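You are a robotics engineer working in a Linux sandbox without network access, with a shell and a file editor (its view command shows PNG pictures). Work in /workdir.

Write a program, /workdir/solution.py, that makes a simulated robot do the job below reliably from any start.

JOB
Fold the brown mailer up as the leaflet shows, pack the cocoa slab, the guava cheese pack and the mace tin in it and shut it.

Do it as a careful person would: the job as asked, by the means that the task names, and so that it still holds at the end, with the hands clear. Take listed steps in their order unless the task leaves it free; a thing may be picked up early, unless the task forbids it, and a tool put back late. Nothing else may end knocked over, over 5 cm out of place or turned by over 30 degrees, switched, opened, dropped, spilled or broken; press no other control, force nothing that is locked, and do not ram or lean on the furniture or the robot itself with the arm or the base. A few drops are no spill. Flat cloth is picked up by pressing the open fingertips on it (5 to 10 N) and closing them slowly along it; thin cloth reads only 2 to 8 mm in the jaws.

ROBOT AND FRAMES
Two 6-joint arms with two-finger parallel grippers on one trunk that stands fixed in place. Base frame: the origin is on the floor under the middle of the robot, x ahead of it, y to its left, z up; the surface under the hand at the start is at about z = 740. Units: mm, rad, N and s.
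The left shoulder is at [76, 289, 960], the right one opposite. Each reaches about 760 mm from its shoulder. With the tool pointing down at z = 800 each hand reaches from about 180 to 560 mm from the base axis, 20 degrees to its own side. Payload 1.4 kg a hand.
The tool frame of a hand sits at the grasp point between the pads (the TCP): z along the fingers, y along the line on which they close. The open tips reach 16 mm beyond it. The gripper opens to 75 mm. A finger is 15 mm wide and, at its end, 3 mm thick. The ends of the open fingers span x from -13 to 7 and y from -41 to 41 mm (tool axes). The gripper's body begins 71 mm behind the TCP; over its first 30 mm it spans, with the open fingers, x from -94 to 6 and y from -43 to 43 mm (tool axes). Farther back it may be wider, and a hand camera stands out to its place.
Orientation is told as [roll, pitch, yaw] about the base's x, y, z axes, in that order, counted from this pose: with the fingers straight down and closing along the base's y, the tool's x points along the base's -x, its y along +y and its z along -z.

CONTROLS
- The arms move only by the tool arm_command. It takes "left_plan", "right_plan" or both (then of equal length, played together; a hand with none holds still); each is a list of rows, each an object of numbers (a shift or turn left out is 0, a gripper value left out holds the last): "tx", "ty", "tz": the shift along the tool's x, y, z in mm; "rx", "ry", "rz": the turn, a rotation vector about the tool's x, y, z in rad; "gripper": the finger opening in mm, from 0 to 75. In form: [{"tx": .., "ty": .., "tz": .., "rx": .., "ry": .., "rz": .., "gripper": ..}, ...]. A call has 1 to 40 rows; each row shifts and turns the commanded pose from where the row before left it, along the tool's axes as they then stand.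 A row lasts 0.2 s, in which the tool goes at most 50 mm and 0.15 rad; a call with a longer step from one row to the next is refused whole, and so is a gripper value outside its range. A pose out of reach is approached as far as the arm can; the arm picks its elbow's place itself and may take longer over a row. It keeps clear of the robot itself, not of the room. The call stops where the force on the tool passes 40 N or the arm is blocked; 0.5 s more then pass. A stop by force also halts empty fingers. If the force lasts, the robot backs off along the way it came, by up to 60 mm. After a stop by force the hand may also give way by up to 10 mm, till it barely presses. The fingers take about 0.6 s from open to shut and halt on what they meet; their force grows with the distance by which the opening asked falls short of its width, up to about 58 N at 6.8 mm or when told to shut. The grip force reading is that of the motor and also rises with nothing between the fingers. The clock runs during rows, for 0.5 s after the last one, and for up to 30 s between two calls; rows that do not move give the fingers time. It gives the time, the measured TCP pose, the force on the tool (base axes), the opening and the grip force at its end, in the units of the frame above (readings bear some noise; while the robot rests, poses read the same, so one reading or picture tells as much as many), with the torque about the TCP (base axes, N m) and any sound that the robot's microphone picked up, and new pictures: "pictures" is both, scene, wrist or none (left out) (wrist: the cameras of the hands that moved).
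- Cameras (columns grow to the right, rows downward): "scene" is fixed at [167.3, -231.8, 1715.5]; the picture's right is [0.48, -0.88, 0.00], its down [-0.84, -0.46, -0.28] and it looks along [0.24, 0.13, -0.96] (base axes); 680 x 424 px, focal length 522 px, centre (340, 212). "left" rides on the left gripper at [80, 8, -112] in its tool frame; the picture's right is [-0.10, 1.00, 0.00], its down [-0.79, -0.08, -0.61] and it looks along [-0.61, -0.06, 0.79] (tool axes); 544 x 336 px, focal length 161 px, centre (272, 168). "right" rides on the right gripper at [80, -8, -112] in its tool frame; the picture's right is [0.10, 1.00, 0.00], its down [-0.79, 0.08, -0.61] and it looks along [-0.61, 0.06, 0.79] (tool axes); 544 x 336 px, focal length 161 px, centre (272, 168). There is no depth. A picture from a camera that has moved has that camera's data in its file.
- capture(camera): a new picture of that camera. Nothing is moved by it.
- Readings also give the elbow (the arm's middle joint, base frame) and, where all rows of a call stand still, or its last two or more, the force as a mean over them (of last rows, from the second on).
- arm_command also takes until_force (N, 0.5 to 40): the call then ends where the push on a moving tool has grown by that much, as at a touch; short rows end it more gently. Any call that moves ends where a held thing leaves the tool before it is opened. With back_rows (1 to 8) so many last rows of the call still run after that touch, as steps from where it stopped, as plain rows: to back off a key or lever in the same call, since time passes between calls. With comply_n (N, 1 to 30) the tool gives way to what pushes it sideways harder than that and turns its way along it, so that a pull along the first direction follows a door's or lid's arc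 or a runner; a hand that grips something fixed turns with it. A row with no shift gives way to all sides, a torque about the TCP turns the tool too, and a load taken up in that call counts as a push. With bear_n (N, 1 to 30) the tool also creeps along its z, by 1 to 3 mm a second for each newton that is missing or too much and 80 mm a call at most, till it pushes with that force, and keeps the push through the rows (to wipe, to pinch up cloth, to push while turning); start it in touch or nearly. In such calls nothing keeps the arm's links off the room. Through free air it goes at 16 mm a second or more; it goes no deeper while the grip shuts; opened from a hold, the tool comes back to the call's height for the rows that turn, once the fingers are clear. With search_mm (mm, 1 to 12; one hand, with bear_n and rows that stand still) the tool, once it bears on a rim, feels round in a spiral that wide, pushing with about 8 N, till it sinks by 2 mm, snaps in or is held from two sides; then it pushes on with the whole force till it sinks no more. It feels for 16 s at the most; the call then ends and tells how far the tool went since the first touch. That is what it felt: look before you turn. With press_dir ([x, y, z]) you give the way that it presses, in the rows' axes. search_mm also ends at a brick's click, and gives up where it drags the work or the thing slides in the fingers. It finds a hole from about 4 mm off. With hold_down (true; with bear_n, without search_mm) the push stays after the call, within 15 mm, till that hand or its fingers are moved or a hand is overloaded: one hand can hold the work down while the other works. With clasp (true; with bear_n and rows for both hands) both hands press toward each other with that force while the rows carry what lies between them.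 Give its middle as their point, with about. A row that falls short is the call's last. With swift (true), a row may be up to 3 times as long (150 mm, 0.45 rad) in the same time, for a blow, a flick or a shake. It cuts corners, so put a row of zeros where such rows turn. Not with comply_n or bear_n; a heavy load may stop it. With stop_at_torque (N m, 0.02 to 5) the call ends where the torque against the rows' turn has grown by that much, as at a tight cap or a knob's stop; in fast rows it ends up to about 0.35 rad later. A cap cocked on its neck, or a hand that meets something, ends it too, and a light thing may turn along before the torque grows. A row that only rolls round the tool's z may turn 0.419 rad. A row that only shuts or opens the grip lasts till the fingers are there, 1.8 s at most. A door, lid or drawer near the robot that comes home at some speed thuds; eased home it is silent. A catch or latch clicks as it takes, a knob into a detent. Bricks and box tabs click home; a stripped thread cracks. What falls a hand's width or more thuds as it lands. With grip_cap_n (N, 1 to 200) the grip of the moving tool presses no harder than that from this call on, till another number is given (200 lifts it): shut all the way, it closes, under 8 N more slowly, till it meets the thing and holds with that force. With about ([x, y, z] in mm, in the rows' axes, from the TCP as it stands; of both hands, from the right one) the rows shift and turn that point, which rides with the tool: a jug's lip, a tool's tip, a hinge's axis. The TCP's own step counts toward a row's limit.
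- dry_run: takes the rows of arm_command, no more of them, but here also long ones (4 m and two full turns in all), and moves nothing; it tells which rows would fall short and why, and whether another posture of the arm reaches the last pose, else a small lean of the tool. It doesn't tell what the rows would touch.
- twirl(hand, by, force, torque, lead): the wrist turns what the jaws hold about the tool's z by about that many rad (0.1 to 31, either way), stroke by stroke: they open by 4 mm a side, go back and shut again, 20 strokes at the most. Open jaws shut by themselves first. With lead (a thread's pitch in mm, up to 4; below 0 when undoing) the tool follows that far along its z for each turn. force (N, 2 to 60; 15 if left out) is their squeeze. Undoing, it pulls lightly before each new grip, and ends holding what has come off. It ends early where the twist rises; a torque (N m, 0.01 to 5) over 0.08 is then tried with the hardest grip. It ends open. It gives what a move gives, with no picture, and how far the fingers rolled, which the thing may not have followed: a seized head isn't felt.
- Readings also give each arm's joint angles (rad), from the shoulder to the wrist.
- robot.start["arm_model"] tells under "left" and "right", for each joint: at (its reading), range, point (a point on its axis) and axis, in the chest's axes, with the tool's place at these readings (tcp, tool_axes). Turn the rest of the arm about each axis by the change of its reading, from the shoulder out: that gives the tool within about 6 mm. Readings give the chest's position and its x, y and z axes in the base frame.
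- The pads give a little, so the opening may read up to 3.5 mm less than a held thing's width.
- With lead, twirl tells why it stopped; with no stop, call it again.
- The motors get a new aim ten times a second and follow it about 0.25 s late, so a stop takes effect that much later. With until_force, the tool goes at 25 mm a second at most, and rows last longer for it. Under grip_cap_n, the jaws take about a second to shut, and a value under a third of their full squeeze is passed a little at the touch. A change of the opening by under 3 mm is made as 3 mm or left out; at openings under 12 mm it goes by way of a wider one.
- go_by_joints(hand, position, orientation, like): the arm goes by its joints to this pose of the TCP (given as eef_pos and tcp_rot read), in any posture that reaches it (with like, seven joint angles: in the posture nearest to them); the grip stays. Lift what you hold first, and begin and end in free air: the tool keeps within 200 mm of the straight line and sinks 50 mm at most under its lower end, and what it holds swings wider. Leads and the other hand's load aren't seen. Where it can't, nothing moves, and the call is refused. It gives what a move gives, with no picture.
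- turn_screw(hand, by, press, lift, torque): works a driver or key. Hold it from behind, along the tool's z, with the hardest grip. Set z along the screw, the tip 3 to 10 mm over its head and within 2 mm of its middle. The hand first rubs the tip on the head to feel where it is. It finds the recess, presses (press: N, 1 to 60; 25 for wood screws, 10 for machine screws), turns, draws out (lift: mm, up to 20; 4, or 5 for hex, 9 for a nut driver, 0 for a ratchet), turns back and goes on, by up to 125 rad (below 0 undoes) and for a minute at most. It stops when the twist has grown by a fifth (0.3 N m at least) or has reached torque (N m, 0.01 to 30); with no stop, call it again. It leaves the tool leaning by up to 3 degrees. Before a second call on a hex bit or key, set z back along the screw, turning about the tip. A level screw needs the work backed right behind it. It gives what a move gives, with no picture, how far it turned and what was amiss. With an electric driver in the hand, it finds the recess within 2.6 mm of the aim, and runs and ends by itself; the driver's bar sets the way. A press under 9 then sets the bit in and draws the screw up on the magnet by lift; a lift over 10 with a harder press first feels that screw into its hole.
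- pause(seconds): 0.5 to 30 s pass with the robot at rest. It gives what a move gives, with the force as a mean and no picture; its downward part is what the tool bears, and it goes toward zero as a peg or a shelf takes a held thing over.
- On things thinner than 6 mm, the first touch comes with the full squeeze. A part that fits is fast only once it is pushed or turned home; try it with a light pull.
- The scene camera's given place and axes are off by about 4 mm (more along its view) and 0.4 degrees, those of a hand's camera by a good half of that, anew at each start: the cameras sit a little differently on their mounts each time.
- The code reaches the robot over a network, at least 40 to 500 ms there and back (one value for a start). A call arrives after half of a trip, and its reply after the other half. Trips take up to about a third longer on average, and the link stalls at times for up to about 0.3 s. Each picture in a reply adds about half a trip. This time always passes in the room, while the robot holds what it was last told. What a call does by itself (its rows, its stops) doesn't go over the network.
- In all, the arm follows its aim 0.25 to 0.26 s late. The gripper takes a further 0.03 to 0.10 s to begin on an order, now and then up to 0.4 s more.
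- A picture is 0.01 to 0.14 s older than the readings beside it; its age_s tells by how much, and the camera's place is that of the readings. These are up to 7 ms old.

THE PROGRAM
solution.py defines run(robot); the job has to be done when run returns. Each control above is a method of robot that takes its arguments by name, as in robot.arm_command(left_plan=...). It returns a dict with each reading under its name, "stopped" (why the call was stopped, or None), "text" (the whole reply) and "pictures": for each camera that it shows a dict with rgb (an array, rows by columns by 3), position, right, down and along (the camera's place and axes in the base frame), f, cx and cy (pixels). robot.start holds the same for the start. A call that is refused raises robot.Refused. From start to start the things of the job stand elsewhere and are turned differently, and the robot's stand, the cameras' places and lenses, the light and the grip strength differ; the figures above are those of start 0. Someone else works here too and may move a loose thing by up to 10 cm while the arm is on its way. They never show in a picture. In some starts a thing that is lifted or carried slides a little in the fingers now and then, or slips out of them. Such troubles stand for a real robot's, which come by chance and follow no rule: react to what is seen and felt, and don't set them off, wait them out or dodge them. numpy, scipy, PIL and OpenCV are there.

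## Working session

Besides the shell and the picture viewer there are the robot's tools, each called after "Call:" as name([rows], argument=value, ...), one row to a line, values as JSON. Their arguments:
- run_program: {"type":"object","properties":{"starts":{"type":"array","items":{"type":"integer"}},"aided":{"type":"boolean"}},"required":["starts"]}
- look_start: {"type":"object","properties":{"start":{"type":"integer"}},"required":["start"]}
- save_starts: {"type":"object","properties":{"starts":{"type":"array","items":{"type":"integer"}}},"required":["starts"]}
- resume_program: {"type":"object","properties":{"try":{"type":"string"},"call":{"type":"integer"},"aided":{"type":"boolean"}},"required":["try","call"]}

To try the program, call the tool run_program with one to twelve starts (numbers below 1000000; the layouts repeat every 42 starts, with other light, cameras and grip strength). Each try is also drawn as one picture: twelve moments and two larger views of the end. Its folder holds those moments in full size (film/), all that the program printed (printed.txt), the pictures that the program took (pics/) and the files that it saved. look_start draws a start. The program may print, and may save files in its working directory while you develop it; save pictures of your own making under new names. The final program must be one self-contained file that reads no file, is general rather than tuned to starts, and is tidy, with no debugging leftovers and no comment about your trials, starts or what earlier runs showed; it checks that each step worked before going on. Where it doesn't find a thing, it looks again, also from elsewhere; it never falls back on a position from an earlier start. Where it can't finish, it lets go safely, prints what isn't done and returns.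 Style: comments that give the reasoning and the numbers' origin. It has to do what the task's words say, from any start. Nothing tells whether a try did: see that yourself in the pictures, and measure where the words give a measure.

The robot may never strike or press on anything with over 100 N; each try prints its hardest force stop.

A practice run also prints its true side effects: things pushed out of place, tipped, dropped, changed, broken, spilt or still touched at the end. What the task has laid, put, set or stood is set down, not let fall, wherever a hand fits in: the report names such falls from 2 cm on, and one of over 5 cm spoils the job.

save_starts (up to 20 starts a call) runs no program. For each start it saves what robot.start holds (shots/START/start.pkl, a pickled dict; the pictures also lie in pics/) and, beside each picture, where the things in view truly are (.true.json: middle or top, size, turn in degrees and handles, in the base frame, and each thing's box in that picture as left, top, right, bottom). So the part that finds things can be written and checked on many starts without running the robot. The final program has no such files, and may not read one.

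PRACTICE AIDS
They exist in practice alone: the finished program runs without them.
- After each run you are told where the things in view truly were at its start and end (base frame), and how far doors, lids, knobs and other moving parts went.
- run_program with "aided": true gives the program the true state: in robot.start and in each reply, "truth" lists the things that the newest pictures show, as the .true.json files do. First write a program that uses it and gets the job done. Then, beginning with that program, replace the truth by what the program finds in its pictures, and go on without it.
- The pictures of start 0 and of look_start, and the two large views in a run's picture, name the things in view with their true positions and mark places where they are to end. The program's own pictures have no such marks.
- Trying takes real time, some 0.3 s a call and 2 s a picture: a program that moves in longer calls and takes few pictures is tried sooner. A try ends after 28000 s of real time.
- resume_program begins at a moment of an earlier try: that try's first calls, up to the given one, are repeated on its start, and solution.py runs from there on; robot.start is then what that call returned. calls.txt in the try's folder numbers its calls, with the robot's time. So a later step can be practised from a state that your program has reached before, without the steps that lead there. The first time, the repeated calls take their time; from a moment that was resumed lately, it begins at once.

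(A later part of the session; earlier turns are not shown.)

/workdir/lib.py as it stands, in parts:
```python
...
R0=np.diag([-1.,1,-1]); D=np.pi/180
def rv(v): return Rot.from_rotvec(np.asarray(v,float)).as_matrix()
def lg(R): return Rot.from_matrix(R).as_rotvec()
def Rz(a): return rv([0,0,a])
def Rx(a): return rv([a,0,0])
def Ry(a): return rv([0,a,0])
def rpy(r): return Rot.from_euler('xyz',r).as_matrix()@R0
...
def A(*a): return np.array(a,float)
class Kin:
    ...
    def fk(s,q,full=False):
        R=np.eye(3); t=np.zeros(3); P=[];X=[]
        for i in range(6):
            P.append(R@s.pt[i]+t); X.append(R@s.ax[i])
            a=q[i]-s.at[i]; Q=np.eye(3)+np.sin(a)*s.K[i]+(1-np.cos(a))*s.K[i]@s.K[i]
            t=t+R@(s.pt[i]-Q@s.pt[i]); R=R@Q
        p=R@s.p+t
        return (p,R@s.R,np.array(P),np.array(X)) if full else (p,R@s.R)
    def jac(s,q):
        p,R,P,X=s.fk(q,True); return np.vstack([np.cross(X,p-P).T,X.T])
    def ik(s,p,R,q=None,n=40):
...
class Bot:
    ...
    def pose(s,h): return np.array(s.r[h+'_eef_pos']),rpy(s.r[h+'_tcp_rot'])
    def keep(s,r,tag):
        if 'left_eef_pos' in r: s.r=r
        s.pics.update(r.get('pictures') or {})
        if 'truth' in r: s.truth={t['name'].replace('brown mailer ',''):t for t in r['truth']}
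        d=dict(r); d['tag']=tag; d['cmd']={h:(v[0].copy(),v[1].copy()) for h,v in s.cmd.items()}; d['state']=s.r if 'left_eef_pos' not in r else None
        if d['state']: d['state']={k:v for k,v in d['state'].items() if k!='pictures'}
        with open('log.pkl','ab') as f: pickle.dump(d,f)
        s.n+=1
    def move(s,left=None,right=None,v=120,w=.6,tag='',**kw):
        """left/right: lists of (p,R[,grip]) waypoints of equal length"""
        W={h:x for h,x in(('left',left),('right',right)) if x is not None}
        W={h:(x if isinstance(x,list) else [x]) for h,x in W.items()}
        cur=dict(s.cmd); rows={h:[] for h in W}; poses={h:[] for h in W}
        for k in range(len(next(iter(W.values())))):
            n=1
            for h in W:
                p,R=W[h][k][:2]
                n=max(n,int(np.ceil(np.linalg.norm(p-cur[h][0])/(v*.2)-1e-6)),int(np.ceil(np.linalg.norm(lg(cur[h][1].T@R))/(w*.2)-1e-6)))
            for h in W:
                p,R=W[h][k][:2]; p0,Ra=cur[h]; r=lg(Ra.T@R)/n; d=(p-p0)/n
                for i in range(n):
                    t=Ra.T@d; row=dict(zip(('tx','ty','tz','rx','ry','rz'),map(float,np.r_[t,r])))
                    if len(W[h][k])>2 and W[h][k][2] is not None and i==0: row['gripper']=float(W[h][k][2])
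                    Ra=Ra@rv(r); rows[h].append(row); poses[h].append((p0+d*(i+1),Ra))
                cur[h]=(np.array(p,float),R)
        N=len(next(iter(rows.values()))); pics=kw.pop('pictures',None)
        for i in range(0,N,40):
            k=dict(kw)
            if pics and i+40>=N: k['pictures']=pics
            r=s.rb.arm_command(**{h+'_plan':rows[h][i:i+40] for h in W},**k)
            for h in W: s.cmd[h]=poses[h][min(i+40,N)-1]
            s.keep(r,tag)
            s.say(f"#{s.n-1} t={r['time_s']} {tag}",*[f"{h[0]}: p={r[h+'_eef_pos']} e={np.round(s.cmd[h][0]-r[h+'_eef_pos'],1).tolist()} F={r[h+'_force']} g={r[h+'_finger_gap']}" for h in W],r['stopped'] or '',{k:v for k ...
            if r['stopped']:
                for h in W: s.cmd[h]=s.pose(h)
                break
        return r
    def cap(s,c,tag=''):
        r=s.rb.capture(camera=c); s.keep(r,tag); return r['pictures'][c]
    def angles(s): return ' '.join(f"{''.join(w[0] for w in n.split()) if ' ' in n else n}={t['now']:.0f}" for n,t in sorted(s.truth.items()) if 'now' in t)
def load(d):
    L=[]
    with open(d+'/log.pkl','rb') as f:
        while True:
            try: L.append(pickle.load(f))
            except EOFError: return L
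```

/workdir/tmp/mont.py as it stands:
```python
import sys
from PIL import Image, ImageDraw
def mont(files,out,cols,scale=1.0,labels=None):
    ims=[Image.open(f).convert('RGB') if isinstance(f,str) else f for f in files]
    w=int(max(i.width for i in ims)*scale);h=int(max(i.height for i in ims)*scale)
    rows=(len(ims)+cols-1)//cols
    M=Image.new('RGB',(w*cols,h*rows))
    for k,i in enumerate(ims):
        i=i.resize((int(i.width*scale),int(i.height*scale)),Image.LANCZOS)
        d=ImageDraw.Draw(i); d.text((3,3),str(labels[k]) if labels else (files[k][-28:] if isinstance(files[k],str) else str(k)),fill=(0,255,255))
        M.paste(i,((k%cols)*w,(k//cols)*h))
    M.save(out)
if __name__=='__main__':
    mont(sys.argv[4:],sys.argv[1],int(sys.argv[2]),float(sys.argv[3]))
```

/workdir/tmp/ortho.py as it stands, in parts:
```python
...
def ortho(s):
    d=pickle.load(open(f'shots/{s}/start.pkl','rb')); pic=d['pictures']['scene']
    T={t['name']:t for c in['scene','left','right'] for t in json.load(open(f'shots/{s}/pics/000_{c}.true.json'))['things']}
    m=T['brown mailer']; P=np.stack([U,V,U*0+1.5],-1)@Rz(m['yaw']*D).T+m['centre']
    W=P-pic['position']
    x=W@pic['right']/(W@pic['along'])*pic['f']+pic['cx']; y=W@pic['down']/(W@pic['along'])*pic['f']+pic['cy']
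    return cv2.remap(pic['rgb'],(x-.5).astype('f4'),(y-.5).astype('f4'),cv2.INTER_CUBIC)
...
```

View /workdir/tmp/m.png

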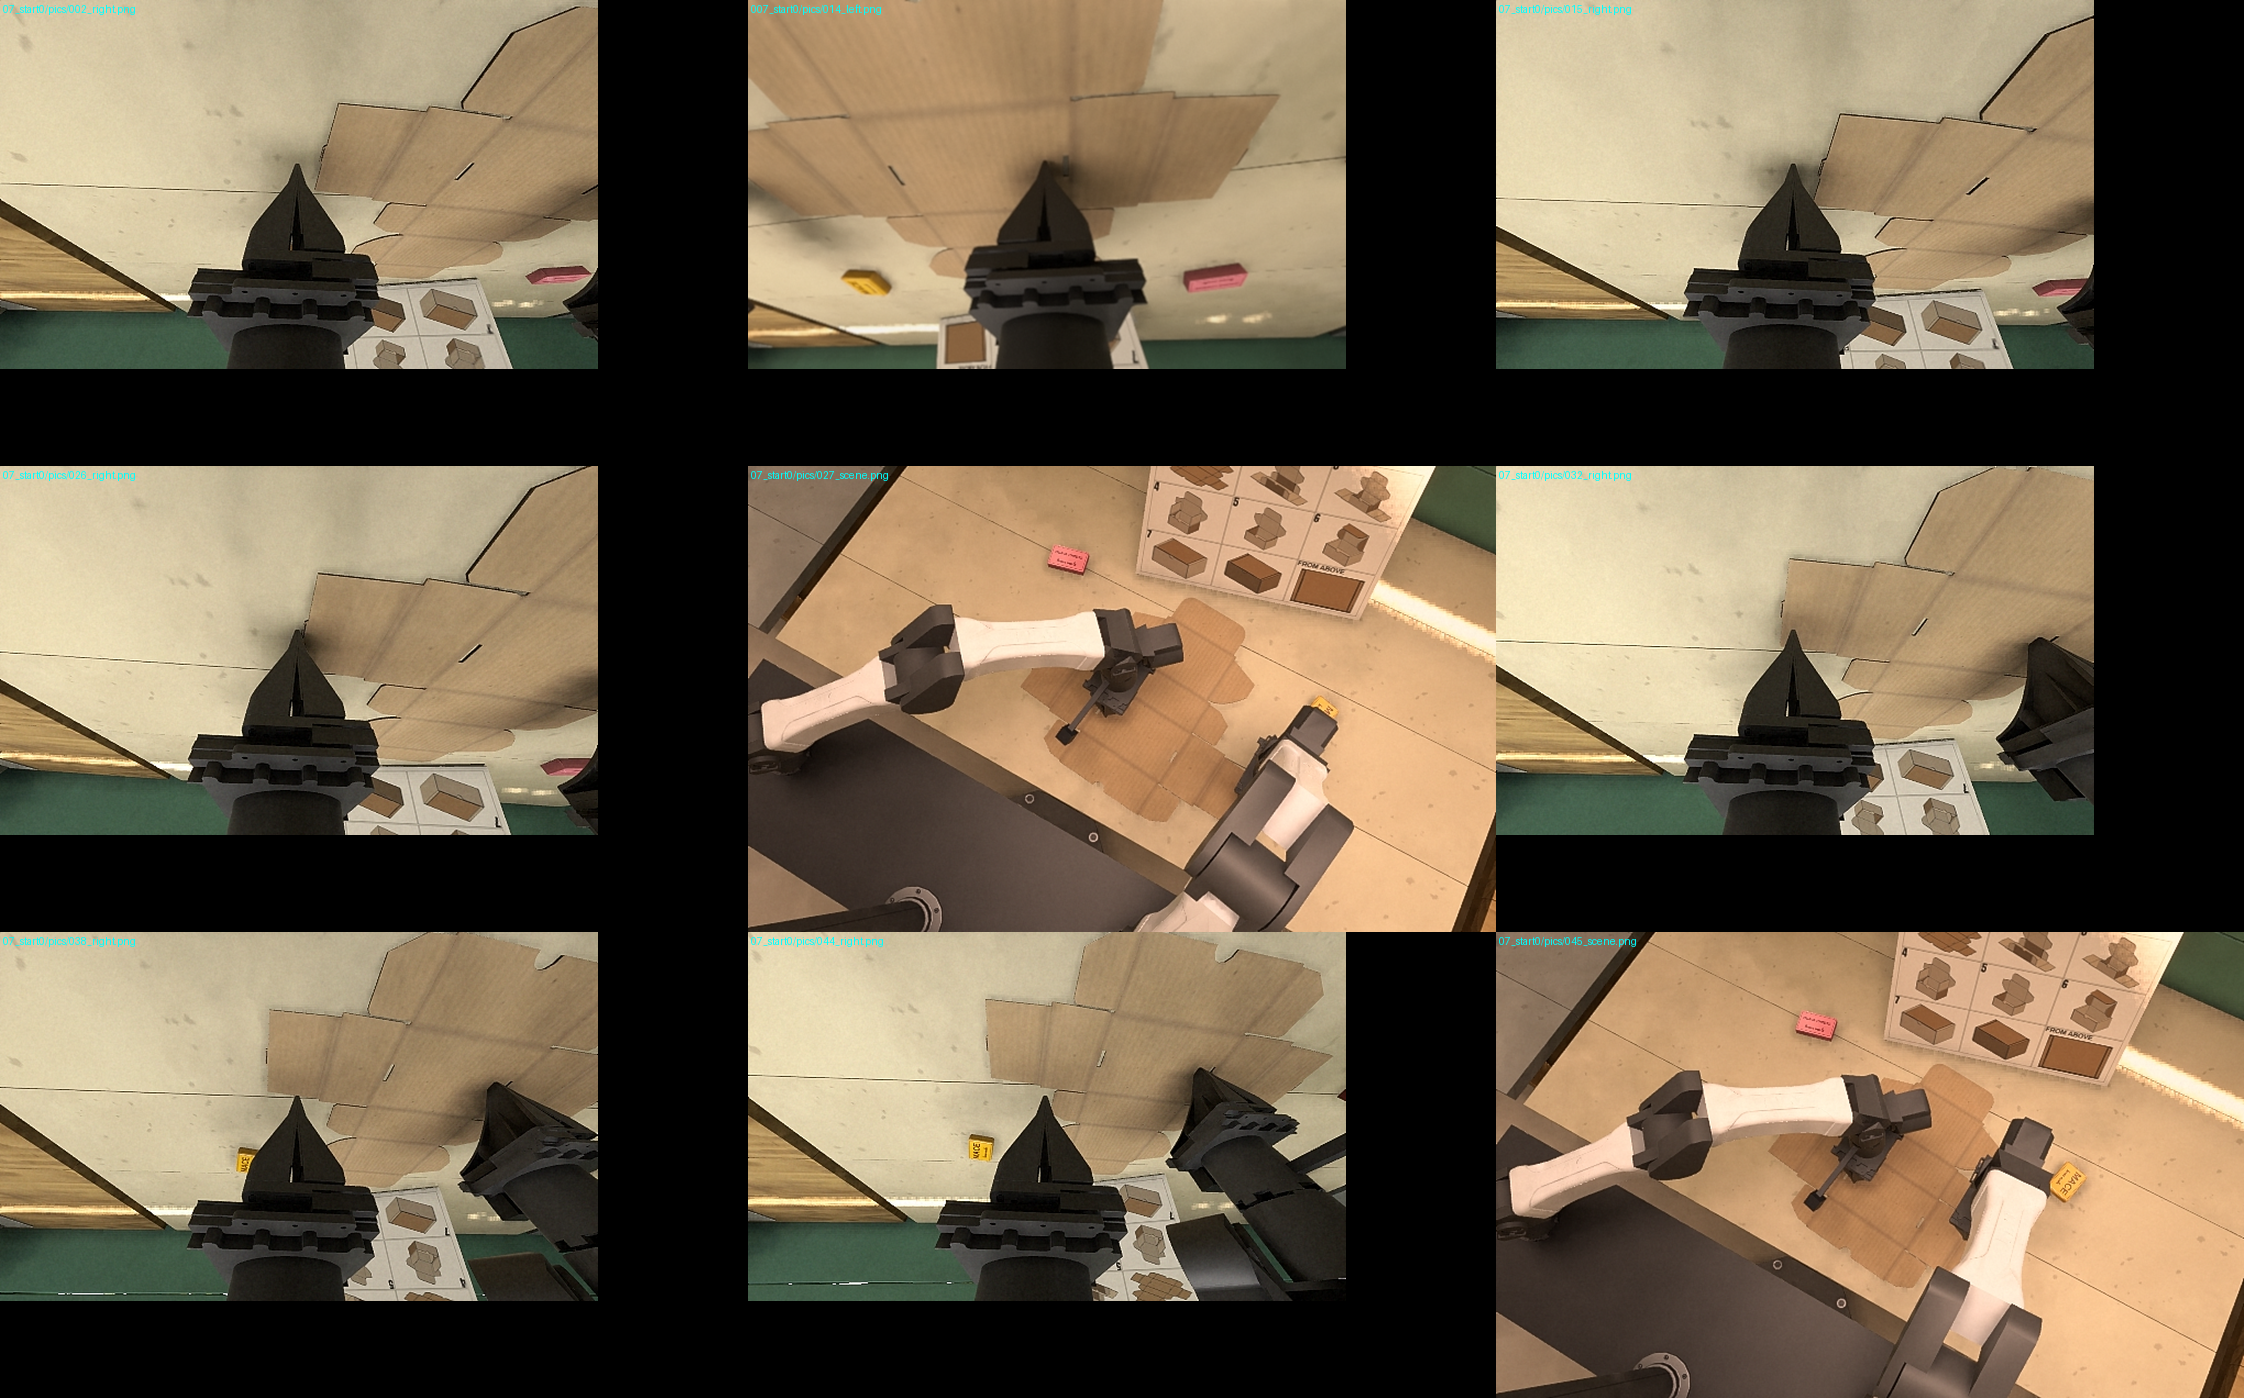

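```bash
cd /workdir
cat > solution.py <<'E'
import sys; sys.path.insert(0,'/workdir')
from lib import *
def run(robot):
    b=Bot(robot); m=b.truth['brown mailer']; B=Rz(m['yaw']*D); c=A(*m['centre'][:2],740)
    def T(u,v,z,R,off=(0,0,16),g=None):
        R=B@R; return (c+B@A(u,v,z)-R@A(*off),R,g)
    st=lambda tag: print(tag,b.angles(),b.truth['brown mailer']['centre'],b.r['right_force'],np.round(B.T@(b.pose('right')[0]+b.pose('right')[1]@A(*o)-c)))
    RL=Rz(90*D)@R0; RR=Ry(40*D)@Rz(90*D)@R0; o=(0,-37.5,16)
    b.move(left=T(-20,0,80,RL,g=0),right=T(240,20,80,RR,o,75),v=150)
    b.move(left=T(-20,0,20,RL),right=T(240,20,20,RR,o),v=150,pictures='both')
    b.move(left=T(-20,0,-35,RL),right=T(240,20,-8,RR,o),v=50,pictures='wrist'); st('down')
    b.move(right=T(195,20,-8,RR,o),v=40); st('in')
    b.cap('right')
    for a in range(10,91,10):
        b.move(right=T(83+110*np.cos(a*D),20,110*np.sin(a*D)-4,RR,o),tag=f'arc {a}',v=40); st(a)
        if a%30==0: b.cap('right')
    b.cap('scene')
    b.move(right=T(180,20,110,RR,o),v=40); st('back')
    b.move(right=T(280,20,110,RR,o),v=40); st('back')
    for k in range(3): b.keep(robot.pause(seconds=3),''); st('wait')
    b.cap('scene')
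E
cat > tmp/last.sh <<'E'
#!/bin/bash
# usage: last.sh N COLS SCALE [glob]
cd /workdir; d=$(ls -d runs/* | sort -t/ -k2 -n | tail -1); echo $d; python3 tmp/mont.py tmp/m.png $2 $3 $(ls $d/pics/*${4}.png | tail -$1)
E
chmod +x tmp/last.sh
```

```text
(no output)
```

Call:
run_program(starts=[0], aided=true)

```text
start 0: the program ran to its end; ended at 36 s after 24 calls; force stops 0; side effects: spice mailer is still touched; picture: runs/008_start0/film.png
truly, at the start (base frame, mm): brown mailer middle [368.0, -138.0, 741.0], turned -95.0 degrees; cocoa slab middle [374.0, 203.0, 748.0], turned 108.0 degrees; brown mailer inside top [372.0, -138.0, 743.0], turned -95.0 degrees; guava cheese pack middle [599.0, 133.0, 748.0], turned -77.0 degrees; mace tin middle [545.0, -402.0, 748.0], turned 166.0 degrees; brown mailer right outer wall middle [357.0, -253.0, 741.0], turned to -0.0 degrees (shut 90.0, open 0.0); brown mailer right wall top middle [354.0, -289.0, 741.0], turned to -0.0 degrees (shut 90.0, open 0.0); brown mailer right back ear middle [441.0, -247.0, 741.0], turned to 0.0 degrees (shut 90.0, open 0.0); brown mailer left inner wall middle [384.0, 48.0, 741.0], turned to -0.0 degrees (shut 90.0, open 0.0); brown mailer right front ear middle [276.0, -233.0, 741.0], turned to -0.0 degrees (shut 90.0, open 0.0); brown mailer left wall top middle [381.0, 13.0, 741.0], turned to -0.0 degrees (shut 90.0, open 0.0); brown mailer right inner wall middle [351.0, -324.0, 741.0], turned to -0.0 degrees (shut 90.0, open 0.0); brown mailer back wall middle [451.0, -145.0, 741.0], turned to -0.0 degrees (shut 90.0, open 0.0); brown mailer left front ear middle [295.0, -28.0, 741.0], turned to -0.0 degrees (shut 90.0, open 0.0); brown mailer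 left outer wall middle [378.0, -22.0, 741.0], turned to -0.0 degrees (shut 90.0, open 0.0); brown mailer front wall middle [284.0, -130.0, 741.0], turned to 0.0 degrees (shut 90.0, open 0.0)
truly, at the end (base frame, mm): brown mailer middle [371.0, -133.0, 741.0], turned -93.0 degrees; cocoa slab middle [374.0, 203.0, 748.0], turned 108.0 degrees; brown mailer inside top [375.0, -134.0, 743.0], turned -93.0 degrees; guava cheese pack middle [599.0, 133.0, 748.0], turned -77.0 degrees; mace tin middle [545.0, -402.0, 748.0], turned 166.0 degrees; brown mailer left outer wall middle [377.0, -18.0, 741.0], turned to 0.0 degrees (shut 90.0, open 0.0); brown mailer left front ear middle [294.0, -27.0, 742.0], turned to 0.0 degrees (shut 90.0, open 0.0); brown mailer front wall middle [287.0, -129.0, 742.0], turned to 0.0 degrees (shut 90.0, open 0.0); brown mailer left wall top middle [379.0, 18.0, 741.0], turned to 0.0 degrees (shut 90.0, open 0.0); brown mailer left back ear middle [458.0, -35.0, 742.0], turned to 0.0 degrees (shut 90.0, open 0.0); brown mailer back wall middle [455.0, -138.0, 741.0], turned to -0.0 degrees (shut 90.0, open 0.0); brown mailer left inner wall middle [381.0, 53.0, 741.0], turned to -0.0 degrees (shut 90.0, open 0.0); brown mailer right inner wall middle [361.0, -320.0, 744.0], turned to 1.1 degrees (shut 90.0, open 0.0); brown mailer right outer wall middle [364.0, -249.0, 742.0], turned to 0.5 degrees (shut 90.0, open 0.0); brown mailer right front ear middle [283.0, -231.0, 742.0], turned to 0.0 degrees (shut 90.0, open 0.0); brown mailer right back ear middle [448.0, -240.0, 742.0], turned to 0.0 degrees (shut 90.0, open 0.0)
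truly, parts that move: brown mailer right outer wall turns from 90 (shut) to 0 (open) degrees: -0 at the start, -0 to 0.5 on the way, 0.5 at the end; brown mailer right wall top turns from 90 (shut) to 0 (open) degrees: -0 at the start, -0 to 1.3 on the way, 1.3 at the end; brown mailer right back ear turns from 90 (shut) to 0 (open) degrees: 0 at the start, 0 to 0 on the way, 0 at the end; brown mailer left inner wall turns from 90 (shut) to 0 (open) degrees: -0 at the start, -0 to -0 on the way, -0 at the end; brown mailer right front ear turns from 90 (shut) to 0 (open) degrees: -0 at the start, -0 to -0 on the way, 0 at the end; brown mailer left wall top turns from 90 (shut) to 0 (open) degrees: -0 at the start, -0 to -0 on the way, 0 at the end; brown mailer right inner wall turns from 90 (shut) to 0 (open) degrees: -0 at the start, -0 to 1.2 on the way, 1.1 at the end; brown mailer back wall turns from 90 (shut) to 0 (open) degrees: -0 at the start, -0 to -0 on the way, -0 at the end
down bw=-0 fw=0 lbe=0 lfe=0 liw=-0 low=0 lwt=-0 rbe=0 riw=0 row=-0 rwt=0 [368.0, -138.0, 741.0] [-0.1, -0.3, 0.2] [234.  21.   7.]
in bw=-0 fw=0 lbe=0 lfe=0 liw=0 low=0 lwt=0 rbe=0 riw=0 row=-0 rwt=0 [370.0, -135.0, 741.0] [1.1, -4.9, 2.6] [206.  28.   4.]
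10 bw=0 fw=0 lbe=0 lfe=0 low=0 lwt=0 rbe=0 rfe=0 riw=1 row=0 rwt=1 [371.0, -133.0, 741.0] [1.0, 0.0, -0.8] [189.  19.  20.]
20 bw=0 fw=0 lbe=0 lfe=0 low=0 lwt=0 rbe=0 rfe=0 riw=1 row=0 rwt=1 [371.0, -133.0, 741.0] [0.0, -0.6, -0.6] [181.  17.  39.]
30 bw=0 fw=0 lbe=0 lfe=0 liw=-0 low=0 lwt=0 rbe=0 riw=1 row=0 rwt=1 [371.0, -133.0, 741.0] [0.2, -1.4, -1.5] [171.  17.  55.]
40 bw=0 fw=0 lbe=0 lfe=0 liw=-0 low=0 lwt=0 rbe=0 riw=1 row=0 rwt=1 [371.0, -133.0, 741.0] [0.1, -0.3, -0.7] [159.  17.  69.]
50 bw=-0 fw=0 lbe=0 lfe=0 liw=-0 low=0 lwt=0 rbe=0 riw=1 row=0 rwt=1 [371.0, -133.0, 741.0] [0.5, 0.2, -0.2] [145.  17.  83.]
60 bw=-0 fw=0 lbe=0 lfe=0 liw=-0 low=0 lwt=0 rbe=0 riw=1 row=0 rwt=1 [371.0, -133.0, 741.0] [-0.1, -0.5, -0.3] [128.  17.  93.]
70 bw=-0 fw=0 lbe=0 lfe=0 liw=-0 low=0 lwt=0 rbe=0 riw=1 row=0 rwt=1 [371.0, -133.0, 741.0] [0.6, -1.5, -0.8] [111.  16. 100.]
80 bw=-0 fw=0 lbe=0 lfe=0 liw=-0 low=0 lwt=0 rbe=0 rfe=0 row=0 rwt=1 [371.0, -133.0, 741.0] [2.2, -1.0, -1.0] [ 90.  17. 104.]
90 bw=-0 fw=0 lbe=0 lfe=0 liw=-0 low=0 lwt=0 rbe=0 rfe=0 row=0 rwt=1 [371.0, -133.0, 741.0] [1.6, -0.7, 0.1] [ 70.  18. 104.]
back bw=-0 fw=0 lbe=0 lfe=0 liw=-0 low=0 lwt=0 rfe=0 riw=1 row=0 rwt=1 [371.0, -133.0, 741.0] [-1.3, 0.7, 0.0] [165.  18. 117.]
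back bw=-0 fw=0 lbe=0 lfe=0 liw=-0 low=0 lwt=0 rbe=0 rfe=0 riw=1 row=0 [371.0, -133.0, 741.0] [-2.4, 1.7, -0.8] [263.  19. 125.]
wait bw=-0 fw=0 lbe=0 lfe=0 liw=-0 low=0 lwt=0 rbe=0 rfe=0 riw=1 row=0 [371.0, -133.0, 741.0] [-1.3, 1.4, -0.1] [263.  19. 125.]
wait bw=-0 fw=0 lbe=0 lfe=0 liw=-0 low=0 lwt=0 rbe=0 rfe=0 riw=1 row=0 [371.0, -133.0, 741.0] [-1.6, 0.6, -0.5] [263.  19. 125.]
wait bw=-0 fw=0 lbe=0 lfe=0 liw=-0 low=0 lwt=0 rbe=0 rfe=0 riw=1 row=0 [371.0, -133.0, 741.0] [-1.7, 1.2, -0.6] [263.  19. 125.]
```

```bash
cd /workdir; tmp/last.sh 9 3 0.8;  d=$(ls -d runs/* | tail -1); cat $d/printed.txt; head -4 $d/log.txt
```

```text
runs/008_start0
down bw=-0 fw=0 lbe=0 lfe=0 liw=-0 low=0 lwt=-0 rbe=0 riw=0 row=-0 rwt=0 [368.0, -138.0, 741.0] [-0.1, -0.3, 0.2] [234.  21.   7.]
in bw=-0 fw=0 lbe=0 lfe=0 liw=0 low=0 lwt=0 rbe=0 riw=0 row=-0 rwt=0 [370.0, -135.0, 741.0] [1.1, -4.9, 2.6] [206.  28.   4.]
10 bw=0 fw=0 lbe=0 lfe=0 low=0 lwt=0 rbe=0 rfe=0 riw=1 row=0 rwt=1 [371.0, -133.0, 741.0] [1.0, 0.0, -0.8] [189.  19.  20.]
20 bw=0 fw=0 lbe=0 lfe=0 low=0 lwt=0 rbe=0 rfe=0 riw=1 row=0 rwt=1 [371.0, -133.0, 741.0] [0.0, -0.6, -0.6] [181.  17.  39.]
30 bw=0 fw=0 lbe=0 lfe=0 liw=-0 low=0 lwt=0 rbe=0 riw=1 row=0 rwt=1 [371.0, -133.0, 741.0] [0.2, -1.4, -1.5] [171.  17.  55.]
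40 bw=0 fw=0 lbe=0 lfe=0 liw=-0 low=0 lwt=0 rbe=0 riw=1 row=0 rwt=1 [371.0, -133.0, 741.0] [0.1, -0.3, -0.7] [159.  17.  69.]
50 bw=-0 fw=0 lbe=0 lfe=0 liw=-0 low=0 lwt=0 rbe=0 riw=1 row=0 rwt=1 [371.0, -133.0, 741.0] [0.5, 0.2, -0.2] [145.  17.  83.]
60 bw=-0 fw=0 lbe=0 lfe=0 liw=-0 low=0 lwt=0 rbe=0 riw=1 row=0 rwt=1 [371.0, -133.0, 741.0] [-0.1, -0.5, -0.3] [128.  17.  93.]
70 bw=-0 fw=0 lbe=0 lfe=0 liw=-0 low=0 lwt=0 rbe=0 riw=1 row=0 rwt=1 [371.0, -133.0, 741.0] [0.6, -1.5, -0.8] [111.  16. 100.]
80 bw=-0 fw=0 lbe=0 lfe=0 liw=-0 low=0 lwt=0 rbe=0 rfe=0 row=0 rwt=1 [371.0, -133.0, 741.0] [2.2, -1.0, -1.0] [ 90.  17. 104.]
90 bw=-0 fw=0 lbe=0 lfe=0 liw=-0 low=0 lwt=0 rbe=0 rfe=0 row=0 rwt=1 [371.0, -133.0, 741.0] [1.6, -0.7, 0.1] [ 70.  18. 104.]
back bw=-0 fw=0 lbe=0 lfe=0 liw=-0 low=0 lwt=0 rfe=0 riw=1 row=0 rwt=1 [371.0, -133.0, 741.0] [-1.3, 0.7, 0.0] [165.  18. 117.]
back bw=-0 fw=0 lbe=0 lfe=0 liw=-0 low=0 lwt=0 rbe=0 rfe=0 riw=1 row=0 [371.0, -133.0, 741.0] [-2.4, 1.7, -0.8] [263.  19. 125.]
wait bw=-0 fw=0 lbe=0 lfe=0 liw=-0 low=0 lwt=0 rbe=0 rfe=0 riw=1 row=0 [371.0, -133.0, 741.0] [-1.3, 1.4, -0.1] [263.  19. 125.]
wait bw=-0 fw=0 lbe=0 lfe=0 liw=-0 low=0 lwt=0 rbe=0 rfe=0 riw=1 row=0 [371.0, -133.0, 741.0] [-1.6, 0.6, -0.5] [263.  19. 125.]
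wait bw=-0 fw=0 lbe=0 lfe=0 liw=-0 low=0 lwt=0 rbe=0 rfe=0 riw=1 row=0 [371.0, -133.0, 741.0] [-1.7, 1.2, -0.6] [263.  19. 125.]
#1 t=2.3  l: p=[361.5, -82.5, 855.3] e=[8.2, -35.6, -19.3] F=[-1.9, 4.1, 1.6] g=0.0 r: p=[367.6, -345.3, 867.8] e=[1.0, -15.2, -11.4] F=[-2.4, 1.2, 0.3] g=75.0  
#2 t=3.5  l: p=[360.2, -80.3, 792.0] e=[9.5, -37.8, -16.0] F=[-6.3, 7.7, -0.4] g=0.0 r: p=[369.5, -349.8, 808.8] e=[-0.9, -10.7, -12.4] F=[-1.0, 0.9, 0.1] g=75.0  
#3 t=5.5  l: p=[362.5, -84.9, 761.4] e=[7.2, -33.2, -40.4] F=[-5.3, 5.0, 6.4] g=0.0 r: p=[369.8, -352.1, 781.4] e=[-1.2, -8.4, -13.0] F=[-0.1, -0.3, 0.2] g=75.0  
#4 t=7.3  r: p=[379.0, -322.7, 777.5] e=[-6.5, 7.1, -9.1] F=[1.1, -4.9, 2.6] g=75.0  
```

View /workdir/tmp/m.png

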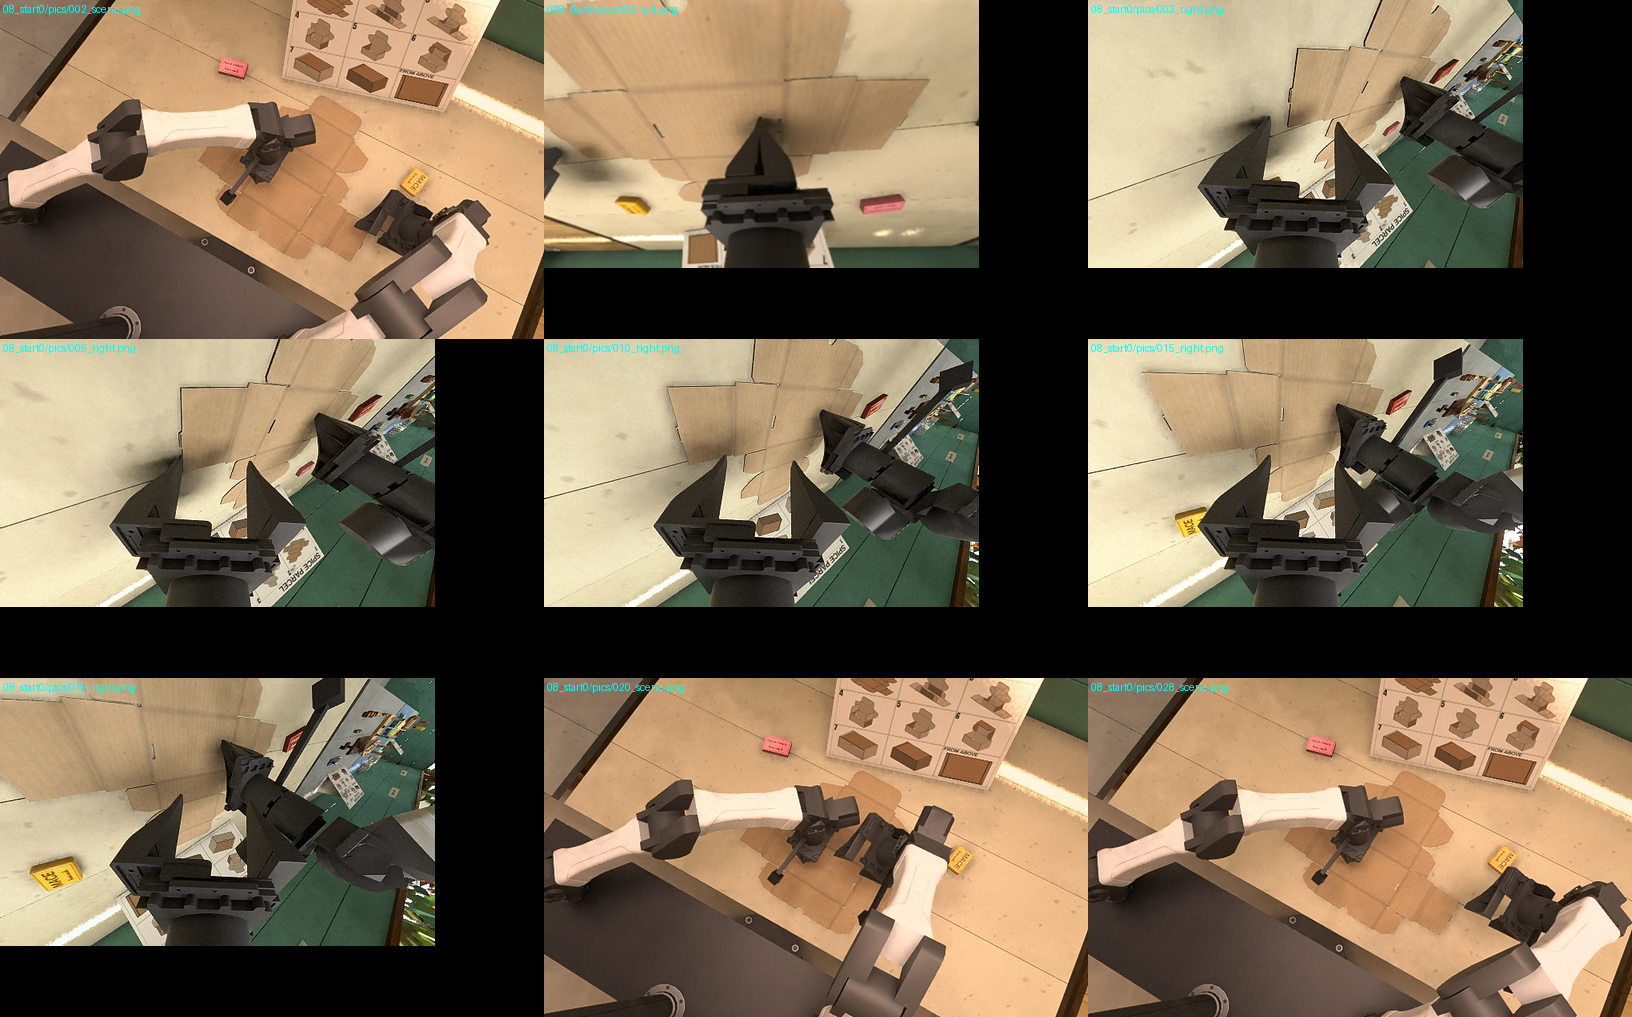

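```bash
cd /workdir
python3 - <<'E'
from lib import *
L=load('runs/008_start0')
print([l for l in L[1]['text'].split('\n') if 'short' in l or 'allow' in l]); print([k for k in L[1] if k not in L[2]])
L=load('runs/007_start0')
K={h:Kin(L[0]['arm_model'][h]) for h in('left','right')}
np.set_printoptions(precision=3,suppress=True,linewidth=200)
for h in K:
  print(h)
  for d in L[1:22:2]:
    if h+'_force' not in d: continue
    q=np.array(d[h+'_joint angles'])[[0,1,3,4,5,6]]; p,R=K[h].fk(q)
    qc,e=K[h].ik(*d['cmd'][h],q)
    tau=K[h].jac(q).T@np.r_[np.array(d[h+'_force'])/1000,d[h+'_torque']]
    print(np.round(p-d[h+'_eef_pos'],1),np.round(lg(R@rpy(d[h+'_tcp_rot']).T),3),qc-q,tau)
E
```

```text
['left hand out of reach, approached as far as the arm can: row 8 (row 8: joint 4 at its end (1 is at the shoulder); short by 13.0 mm and 0.0 rad)', "left joints allow a turn about the tool's z of: [0.0, -1.222]", "right joints allow a turn about the tool's z of: [2.443, -1.745]"]
['left hand out of reach, approached as far as the arm can']
left
[-0.2  0.3  0. ] [ 0.002  0.001 -0.   ] [ 0.009 -0.005  0.046 -0.031 -0.002  0.004] [-0.432 -0.466  0.311  0.986  0.151 -0.155]
[-0.7 -0.2 -0.1] [ 0.  0. -0.] [ 0.007  0.099 -0.167  0.077 -0.002  0.002] [-0.071 -1.586 -1.824 -1.394 -0.059  0.202]
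[-0.3 -0.1  0.2] [-0.    -0.001 -0.001] [ 0.006  0.095 -0.162  0.075 -0.002  0.002] [-0.076 -0.631 -0.407 -0.112 -0.023  0.026]
[-0.  -0.4  0.2] [-0. -0. -0.] [ 0.004  0.094 -0.159  0.076 -0.002  0.001] [-0.497 -1.532 -2.39  -2.204  0.085  0.216]
[-0.   0.  -0.4] [ 0.001  0.    -0.   ] [ 0.006  0.093 -0.147  0.058 -0.002  0.001] [ 0.     0.462  0.413  0.253  0.058 -0.053]
[-0.5 -0.  -0.2] [ 0.001  0.    -0.   ] [ 0.004  0.102 -0.143  0.045 -0.002  0.001] [-0.598 -1.744 -1.033 -0.19   0.188 -0.022]
[0.1 0.1 0.1] [-0.001 -0.001 -0.   ] [ 0.006  0.108 -0.141  0.039 -0.002  0.001] [ 0.62  -0.42   0.223  0.622 -0.245 -0.057]
[0.2 0.1 0.1] [-0.001 -0.001 -0.   ] [ 0.006  0.108 -0.141  0.039 -0.002  0.001] [-0.122 -1.611 -0.244  0.809 -0.109 -0.08 ]
[0.1 0.2 0.1] [ 0.001 -0.001 -0.   ] [ 0.006  0.108 -0.141  0.039 -0.002  0.001] [-0.174 -1.026  0.075  0.848 -0.006 -0.1  ]
[0.1 0.2 0.1] [ 0.001 -0.001 -0.   ] [ 0.006  0.108 -0.141  0.039 -0.002  0.001] [-0.274 -1.254 -0.225  0.581  0.078 -0.056]
right
[0.7 0.1 0.3] [-0.001 -0.002  0.   ] [-0.006  0.01   0.002 -0.003 -0.002 -0.008] [ 0.027 -0.185  0.022  0.187 -0.011  0.007]
[ 0.2 -0.   0.4] [-0.    -0.    -0.001] [-0.004  0.006  0.004 -0.002 -0.002 -0.005] [ 0.013 -0.324 -0.078  0.138 -0.02   0.038]
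[-0.5  0.3 -0.3] [0.    0.003 0.   ] [-0.003  0.006  0.002 -0.004 -0.002 -0.005] [ 0.119  0.122  0.178  0.105 -0.045  0.031]
[ 0.3 -0.2 -0.2] [-0.001 -0.001 -0.001] [-0.004  0.006  0.005 -0.001 -0.002 -0.005] [-0.04  -0.05  -0.007  0.046 -0.01   0.04 ]
[-0.2  0.1 -0.2] [-0. -0.  0.] [-0.004  0.012  0.001 -0.007 -0.002 -0.005] [ 0.085 -0.901 -0.471  0.059  0.002 -0.011]
[-0.2  0.2 -0.3] [-0. -0.  0.] [-0.004  0.012  0.001 -0.007 -0.002 -0.005] [ 0.157 -0.645 -0.36   0.053 -0.046  0.033]
[-0.  -0.3  0.1] [-0.001  0.     0.   ] [ 0.004  0.012  0.004 -0.009 -0.005  0.004] [-0.098 -1.193 -0.81  -0.034  0.076 -0.055]
[ 0.5 -0.6  0.1] [-0.001 -0.002 -0.001] [ 0.008  0.01   0.009 -0.009 -0.019  0.009] [-0.341 -0.675 -0.613 -0.191  0.209 -0.089]
[-0.2 -0.2 -0.4] [-0.001  0.001 -0.002] [ 0.004  0.007  0.009 -0.008 -0.028  0.005] [-0.383 -0.534 -0.128  0.153  0.316 -0.102]
[-0.3  0.3 -0.1] [ 0.001  0.001 -0.   ] [ 0.013  0.011  0.005 -0.002 -0.047  0.019] [-1.079 -0.665 -0.752 -0.297  0.678 -0.19 ]
```

```bash
cd /workdir
cat > vis.py <<'E'
import numpy as np, cv2
from lib import *
TH=2.8; TABLE=740.
def mir(p): return [(-u,v) for u,v in p][::-1]
def sym(p): return p+mir(p)
EAR=[(79.8,55),(128,56),(128,101),(100,114),(79.8,115)]
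# name: parent, hinge point, axis, polygon (counter-clockwise)
PAN={'base':(None,(0,0),(1,0),sym([(83.3,-51.5),(83.3,51.5)])),
 'front':('base',(0,-51.5),(-1,0),sym([(0.01,-106.5),(7.5,-109.5),(11,-117.5),(79.8,-117.5),(79.8,-51.5)])),
 'back':('base',(0,51.5),(1,0),sym([(79.8,51.5),(79.8,116.5)])),
 'lid':('back',(0,116.5),(1,0),sym([(72,116.5),(72,216)])),
 'flap':('lid',(0,216),(1,0),sym([(69,216),(69,255),(65,268),(55,275)]))}
for s,n in((1,'R'),(-1,'L')):
    f=(lambda p:p) if s>0 else mir
    PAN['fear'+n]=('front',(79.8*s,0),(0,-s),f([(u,-v) for u,v in EAR][::-1]))
    PAN['bear'+n]=('back',(79.8*s,0),(0,-s),f(EAR))
    PAN['outer'+n]=('base',(83.3*s,0),(0,-s),f([(83.3,-53),(148.3,-53),(148.3,53),(83.3,53)]))
    PAN['top'+n]=('outer'+n,(148.3*s,0),(0,-s),f([(148.3,-49),(155,-49),(155,49),(148.3,49)]))
    PAN['inner'+n]=('top'+n,(155*s,0),(0,-s),f([(155,-49),(219,-45),(219,45),(155,49)]))
    PAN['wing'+n]=('lid',(72*s,0),(0,-s),f([(72,118),(90,124),(105,134),(118,147),(128,160),(128,191),(72,208)]))
NAMES=list(PAN)
TRUTH={'front':'front wall','back':'back wall','lid':'lid','flap':'tuck flap'}
for n,w in(('R','right'),('L','left')):
    TRUTH.update({'fear'+n:w+' front ear','bear'+n:w+' back ear','outer'+n:w+' outer wall','top'+n:w+' wall top','inner'+n:w+' inner wall','wing'+n:w+' lid wing'})
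def frames(ang):
    """flat (u,v,w) -> mailer frame (z=0 table); w=0 is the card's middle"""
    T={}
    for n,(par,h,ax,_) in PAN.items():
        if par is None: T[n]=(np.eye(3),A(0,0,TH/2)); continue
        Q=rv(A(*ax,0)*ang.get(n,0)*D); h=A(*h,0); R,t=T[par]
        T[n]=(R@Q,t+R@(h-Q@h))
    return T
def inside(p):
    return any(cv2.pointPolygonTest(np.array(v[3],'f4'),(float(p[0]),float(p[1])),False)>=0 for v in PAN.values())
def outline(step=5):
    P=[];N=[];I=[]
    for k,(n,v) in enumerate(PAN.items()):
        poly=np.array(v[3],float)
        for a,b in zip(poly,np.roll(poly,-1,0)):
            L=np.linalg.norm(b-a)
            if L<9: continue
            d=(b-a)/L; nn=A(d[1],-d[0]); m=int(L//step)
            for t in np.linspace(3,L-3,m):
                p=a+d*t
                if not any(inside(p+nn*e) for e in(1,4,7)): P.append(p);N.append(nn);I.append(k)
    return np.c_[P,np.zeros(len(P))],np.c_[N,np.zeros(len(P))],np.array(I)
OP,ON,OI=outline()
class Cam:
    def __init__(s,p,R,f,cx,cy): s.p,s.R,s.f,s.c=p,R,f,A(cx-.5,cy-.5)
    @staticmethod
    def of(pic):
        U,_,V=np.linalg.svd(np.array([pic['right'],pic['down'],pic['along']]).T)
        return Cam(np.array(pic['position']),U@V,pic['f'],pic['cx'],pic['cy'])
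    def moved(s,p,R): return Cam(p,R,s.f,*(s.c+.5))
    def px(s,P):
        W=(P-s.p)@s.R; return W[...,:2]/np.maximum(W[...,2:],1e-3)*s.f+s.c
    def ray(s,x):
        x=np.asarray(x,float); return np.concatenate([(x-s.c)/s.f,np.ones(x.shape[:-1]+(1,))],-1)@s.R.T
    def onz(s,x,z):
        d=s.ray(x); return s.p+d*((z-s.p[2])/d[...,2:])
def feat(rgb):
    L=np.log(rgb.astype('f4')+10)
    return cv2.GaussianBlur(.5*(L[...,1]+L[...,2]),(0,0),.6)+2*cv2.GaussianBlur(L[...,1]-L[...,0],(0,0),.8)
def samp(F,x): return cv2.remap(F,x[...,0].astype('f4'),x[...,1].astype('f4'),cv2.INTER_LINEAR,borderMode=cv2.BORDER_CONSTANT,borderValue=float('nan'))
def darkmask(rgb):
    g=rgb.max(-1); d=(g<.42*np.percentile(g,70)).astype('u1')
    d=cv2.morphologyEx(d,cv2.MORPH_OPEN,np.ones((4,4)))
    return cv2.dilate(d,np.ones((5,5)))>0
def find_edges(F,cam,Rb,tb,rad):
    P=OP@Rb.T+tb; N=ON@Rb.T
    sees=((cam.p-P)*N).sum(1)>0
    P=P+np.where(sees,0,TH)[:,None]*A(0,0,1)
    x=cam.px(P); Tn=np.cross(A(0,0,1),N); t=cam.px(P+Tn)-x; t/=np.linalg.norm(t,axis=1)[:,None]+1e-9
    n=np.c_[t[:,1],-t[:,0]]; n*=np.sign(((cam.px(P+N)-x)*n).sum(1))[:,None]
    w=3; o=np.arange(-rad-w,rad+w+.1,.5)
    V=np.mean([samp(F,x[:,None]+o[None,:,None]*n[:,None]+k*t[:,None]) for k in(-1,0,1)],0)
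    k=np.r_[-np.ones(2*w),0,np.ones(2*w)]*np.exp(-np.abs(np.arange(-2*w,2*w+1))/4); k/=k[k>0].sum()
    G=np.lib.stride_tricks.sliding_window_view(V,len(k),1)@k; oo=o[2*w:-2*w]
    G=np.nan_to_num(G,nan=-1); j=np.argmax(np.minimum(G,1.)*np.exp(-.25*(oo/rad)**2)+.01*G,1); i=np.arange(len(j))
    ok=(j>0)&(j<len(oo)-1); j=np.clip(j,1,len(oo)-2); a,b,c=G[i,j-1],G[i,j],G[i,j+1]
    ok&=(b>.1)&(a>0)&(c>0)&((P-cam.p)@cam.R[:,2]>30)
    d=oo[j]+.5*np.clip(.5*(a-c)/np.minimum(a-2*b+c,-1e-6),-1,1)
    return (P-tb)@Rb,x+d[:,None]*n,n,ok
def fit_cam(rgb,cam,Rb,tb,rads=(20,14,10,6,4,3,2)):
    F=feat(rgb); F[darkmask(rgb)]=np.nan; z=np.zeros(6); c0=cam
    mk=lambda z: c0.moved(c0.p+z[:3],rv(z[3:]*.01)@c0.R); pri=1/A(15,15,15,8,8,8)
    for rad in rads:
        P,x,n,ok=find_edges(F,mk(z),Rb,tb,rad); P,x,n=P[ok],x[ok],n[ok]; Pw=P@Rb.T+tb
        res=lambda z:((mk(z).px(Pw)-x)*n).sum(1)
        for it in range(6):
            r=res(z); J=np.stack([(res(z+e*.01)-r)/.01 for e in np.eye(6)],1); s=max(.6,rad*.5*.75**it)
            w=1/(1+(r/s)**2)**2/s**2
            H=J.T@(J*w[:,None])+np.diag(pri**2); z=z-np.linalg.solve(H,J.T@(w*r)+pri**2*z)
    r=res(z); g=abs(r)<1.5
    return mk(z),dict(P=P[g],x=x[g],n=n[g],r=r[g],H=H,z=z)
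def draw(rgb,cam,Rb,tb,ang={},sc=2,col=(0,255,255)):
    im=cv2.resize(rgb,None,fx=sc,fy=sc,interpolation=cv2.INTER_CUBIC); T=frames(ang)
    for n,v in PAN.items():
        p=np.array(v[3],float); p=np.concatenate([np.linspace(a,b,6) for a,b in zip(p,np.roll(p,-1,0))])
        P=(np.c_[p,np.full(len(p),TH/2)]@T[n][0].T+T[n][1])@Rb.T+tb
        ok=(P-cam.p)@cam.R[:,2]>15; x=((cam.px(P)+.5)*sc-.5)*8
        for k in range(len(p)-1):
            if ok[k] and ok[k+1]: cv2.line(im,tuple(x[k].astype(int)),tuple(x[k+1].astype(int)),col,1,cv2.LINE_AA,3)
    return im
def true_pose(truth):
    """planar pose of the mailer from the rounded truth entries"""
    T={t['name'].replace('brown mailer ',''):t for t in truth} if isinstance(truth,list) else truth
    m=T['brown mailer']; return m['centre'][0],m['centre'][1],m['yaw']*D
def true_angles(T): return {k:T[v]['now'] for k,v in TRUTH.items() if v in T}
E
python3 - <<'E'
import re
s=open('/workdir/lib.py').read()
s=s.replace("""            if r['stopped']:
                for h in W: s.cmd[h]=s.pose(h)
                break""","""            for h in W:
                if r['stopped'] or any(k.startswith(h+' hand') for k in r): s.cmd[h]=s.pose(h); print('RESYNC',tag,h,r['stopped'],[(k,v) for k,v in r.items() if k.startswith(h+' hand')])
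            if r['stopped']: break""")
s=s.replace("if 'truth' in r: s.truth={t['name'].replace('brown mailer ',''):t for t in r['truth']}","if 'truth' in r: s.truth={t['name'].replace('brown mailer ',''):t for t in r['truth']}; s.ever={**getattr(s,'ever',{}),**s.truth}")
open('/workdir/lib.py','w').write(s)
E
cat > solution.py <<'E'
import sys; sys.path.insert(0,'/workdir')
from lib import *
def run(robot):
    b=Bot(robot); K={h:Kin(robot.start['arm_model'][h]) for h in('left','right')}
    rng=np.random.default_rng(1)
    b.move(left=(A(250,330,950),R0),right=(A(250,-330,950),R0),v=200); b.cap('scene')
    for k in range(26):
        T={}
        for h,s in(('left',1),('right',-1)):
            while True:
                p=A(rng.uniform(270,420),25+s*rng.uniform(95,200),rng.uniform(790,900))
                R=Rx(-s*rng.uniform(0,45)*D)@Ry(rng.uniform(-30,10)*D)@Rz(s*rng.uniform(-110,20)*D)@R0
                q,e=K[h].ik(p,R)
                if e<.1 and q[2]>.35 and (q>K[h].rng[:,0]+.1).all() and (q<K[h].rng[:,1]-.1).all() and s*((p+R@A(-94,0,-70))[1]-25)>45 and s*((p+R@A(95,0,-110))[1]-25)>45 and (p+R@A(-94,0,-50))[2]>790: break
            T[h]=(p,R,0 if k%2 else 75)
        b.move(**T,v=200,w=.7,pictures='wrist')
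E
```

```text
(no output)
```

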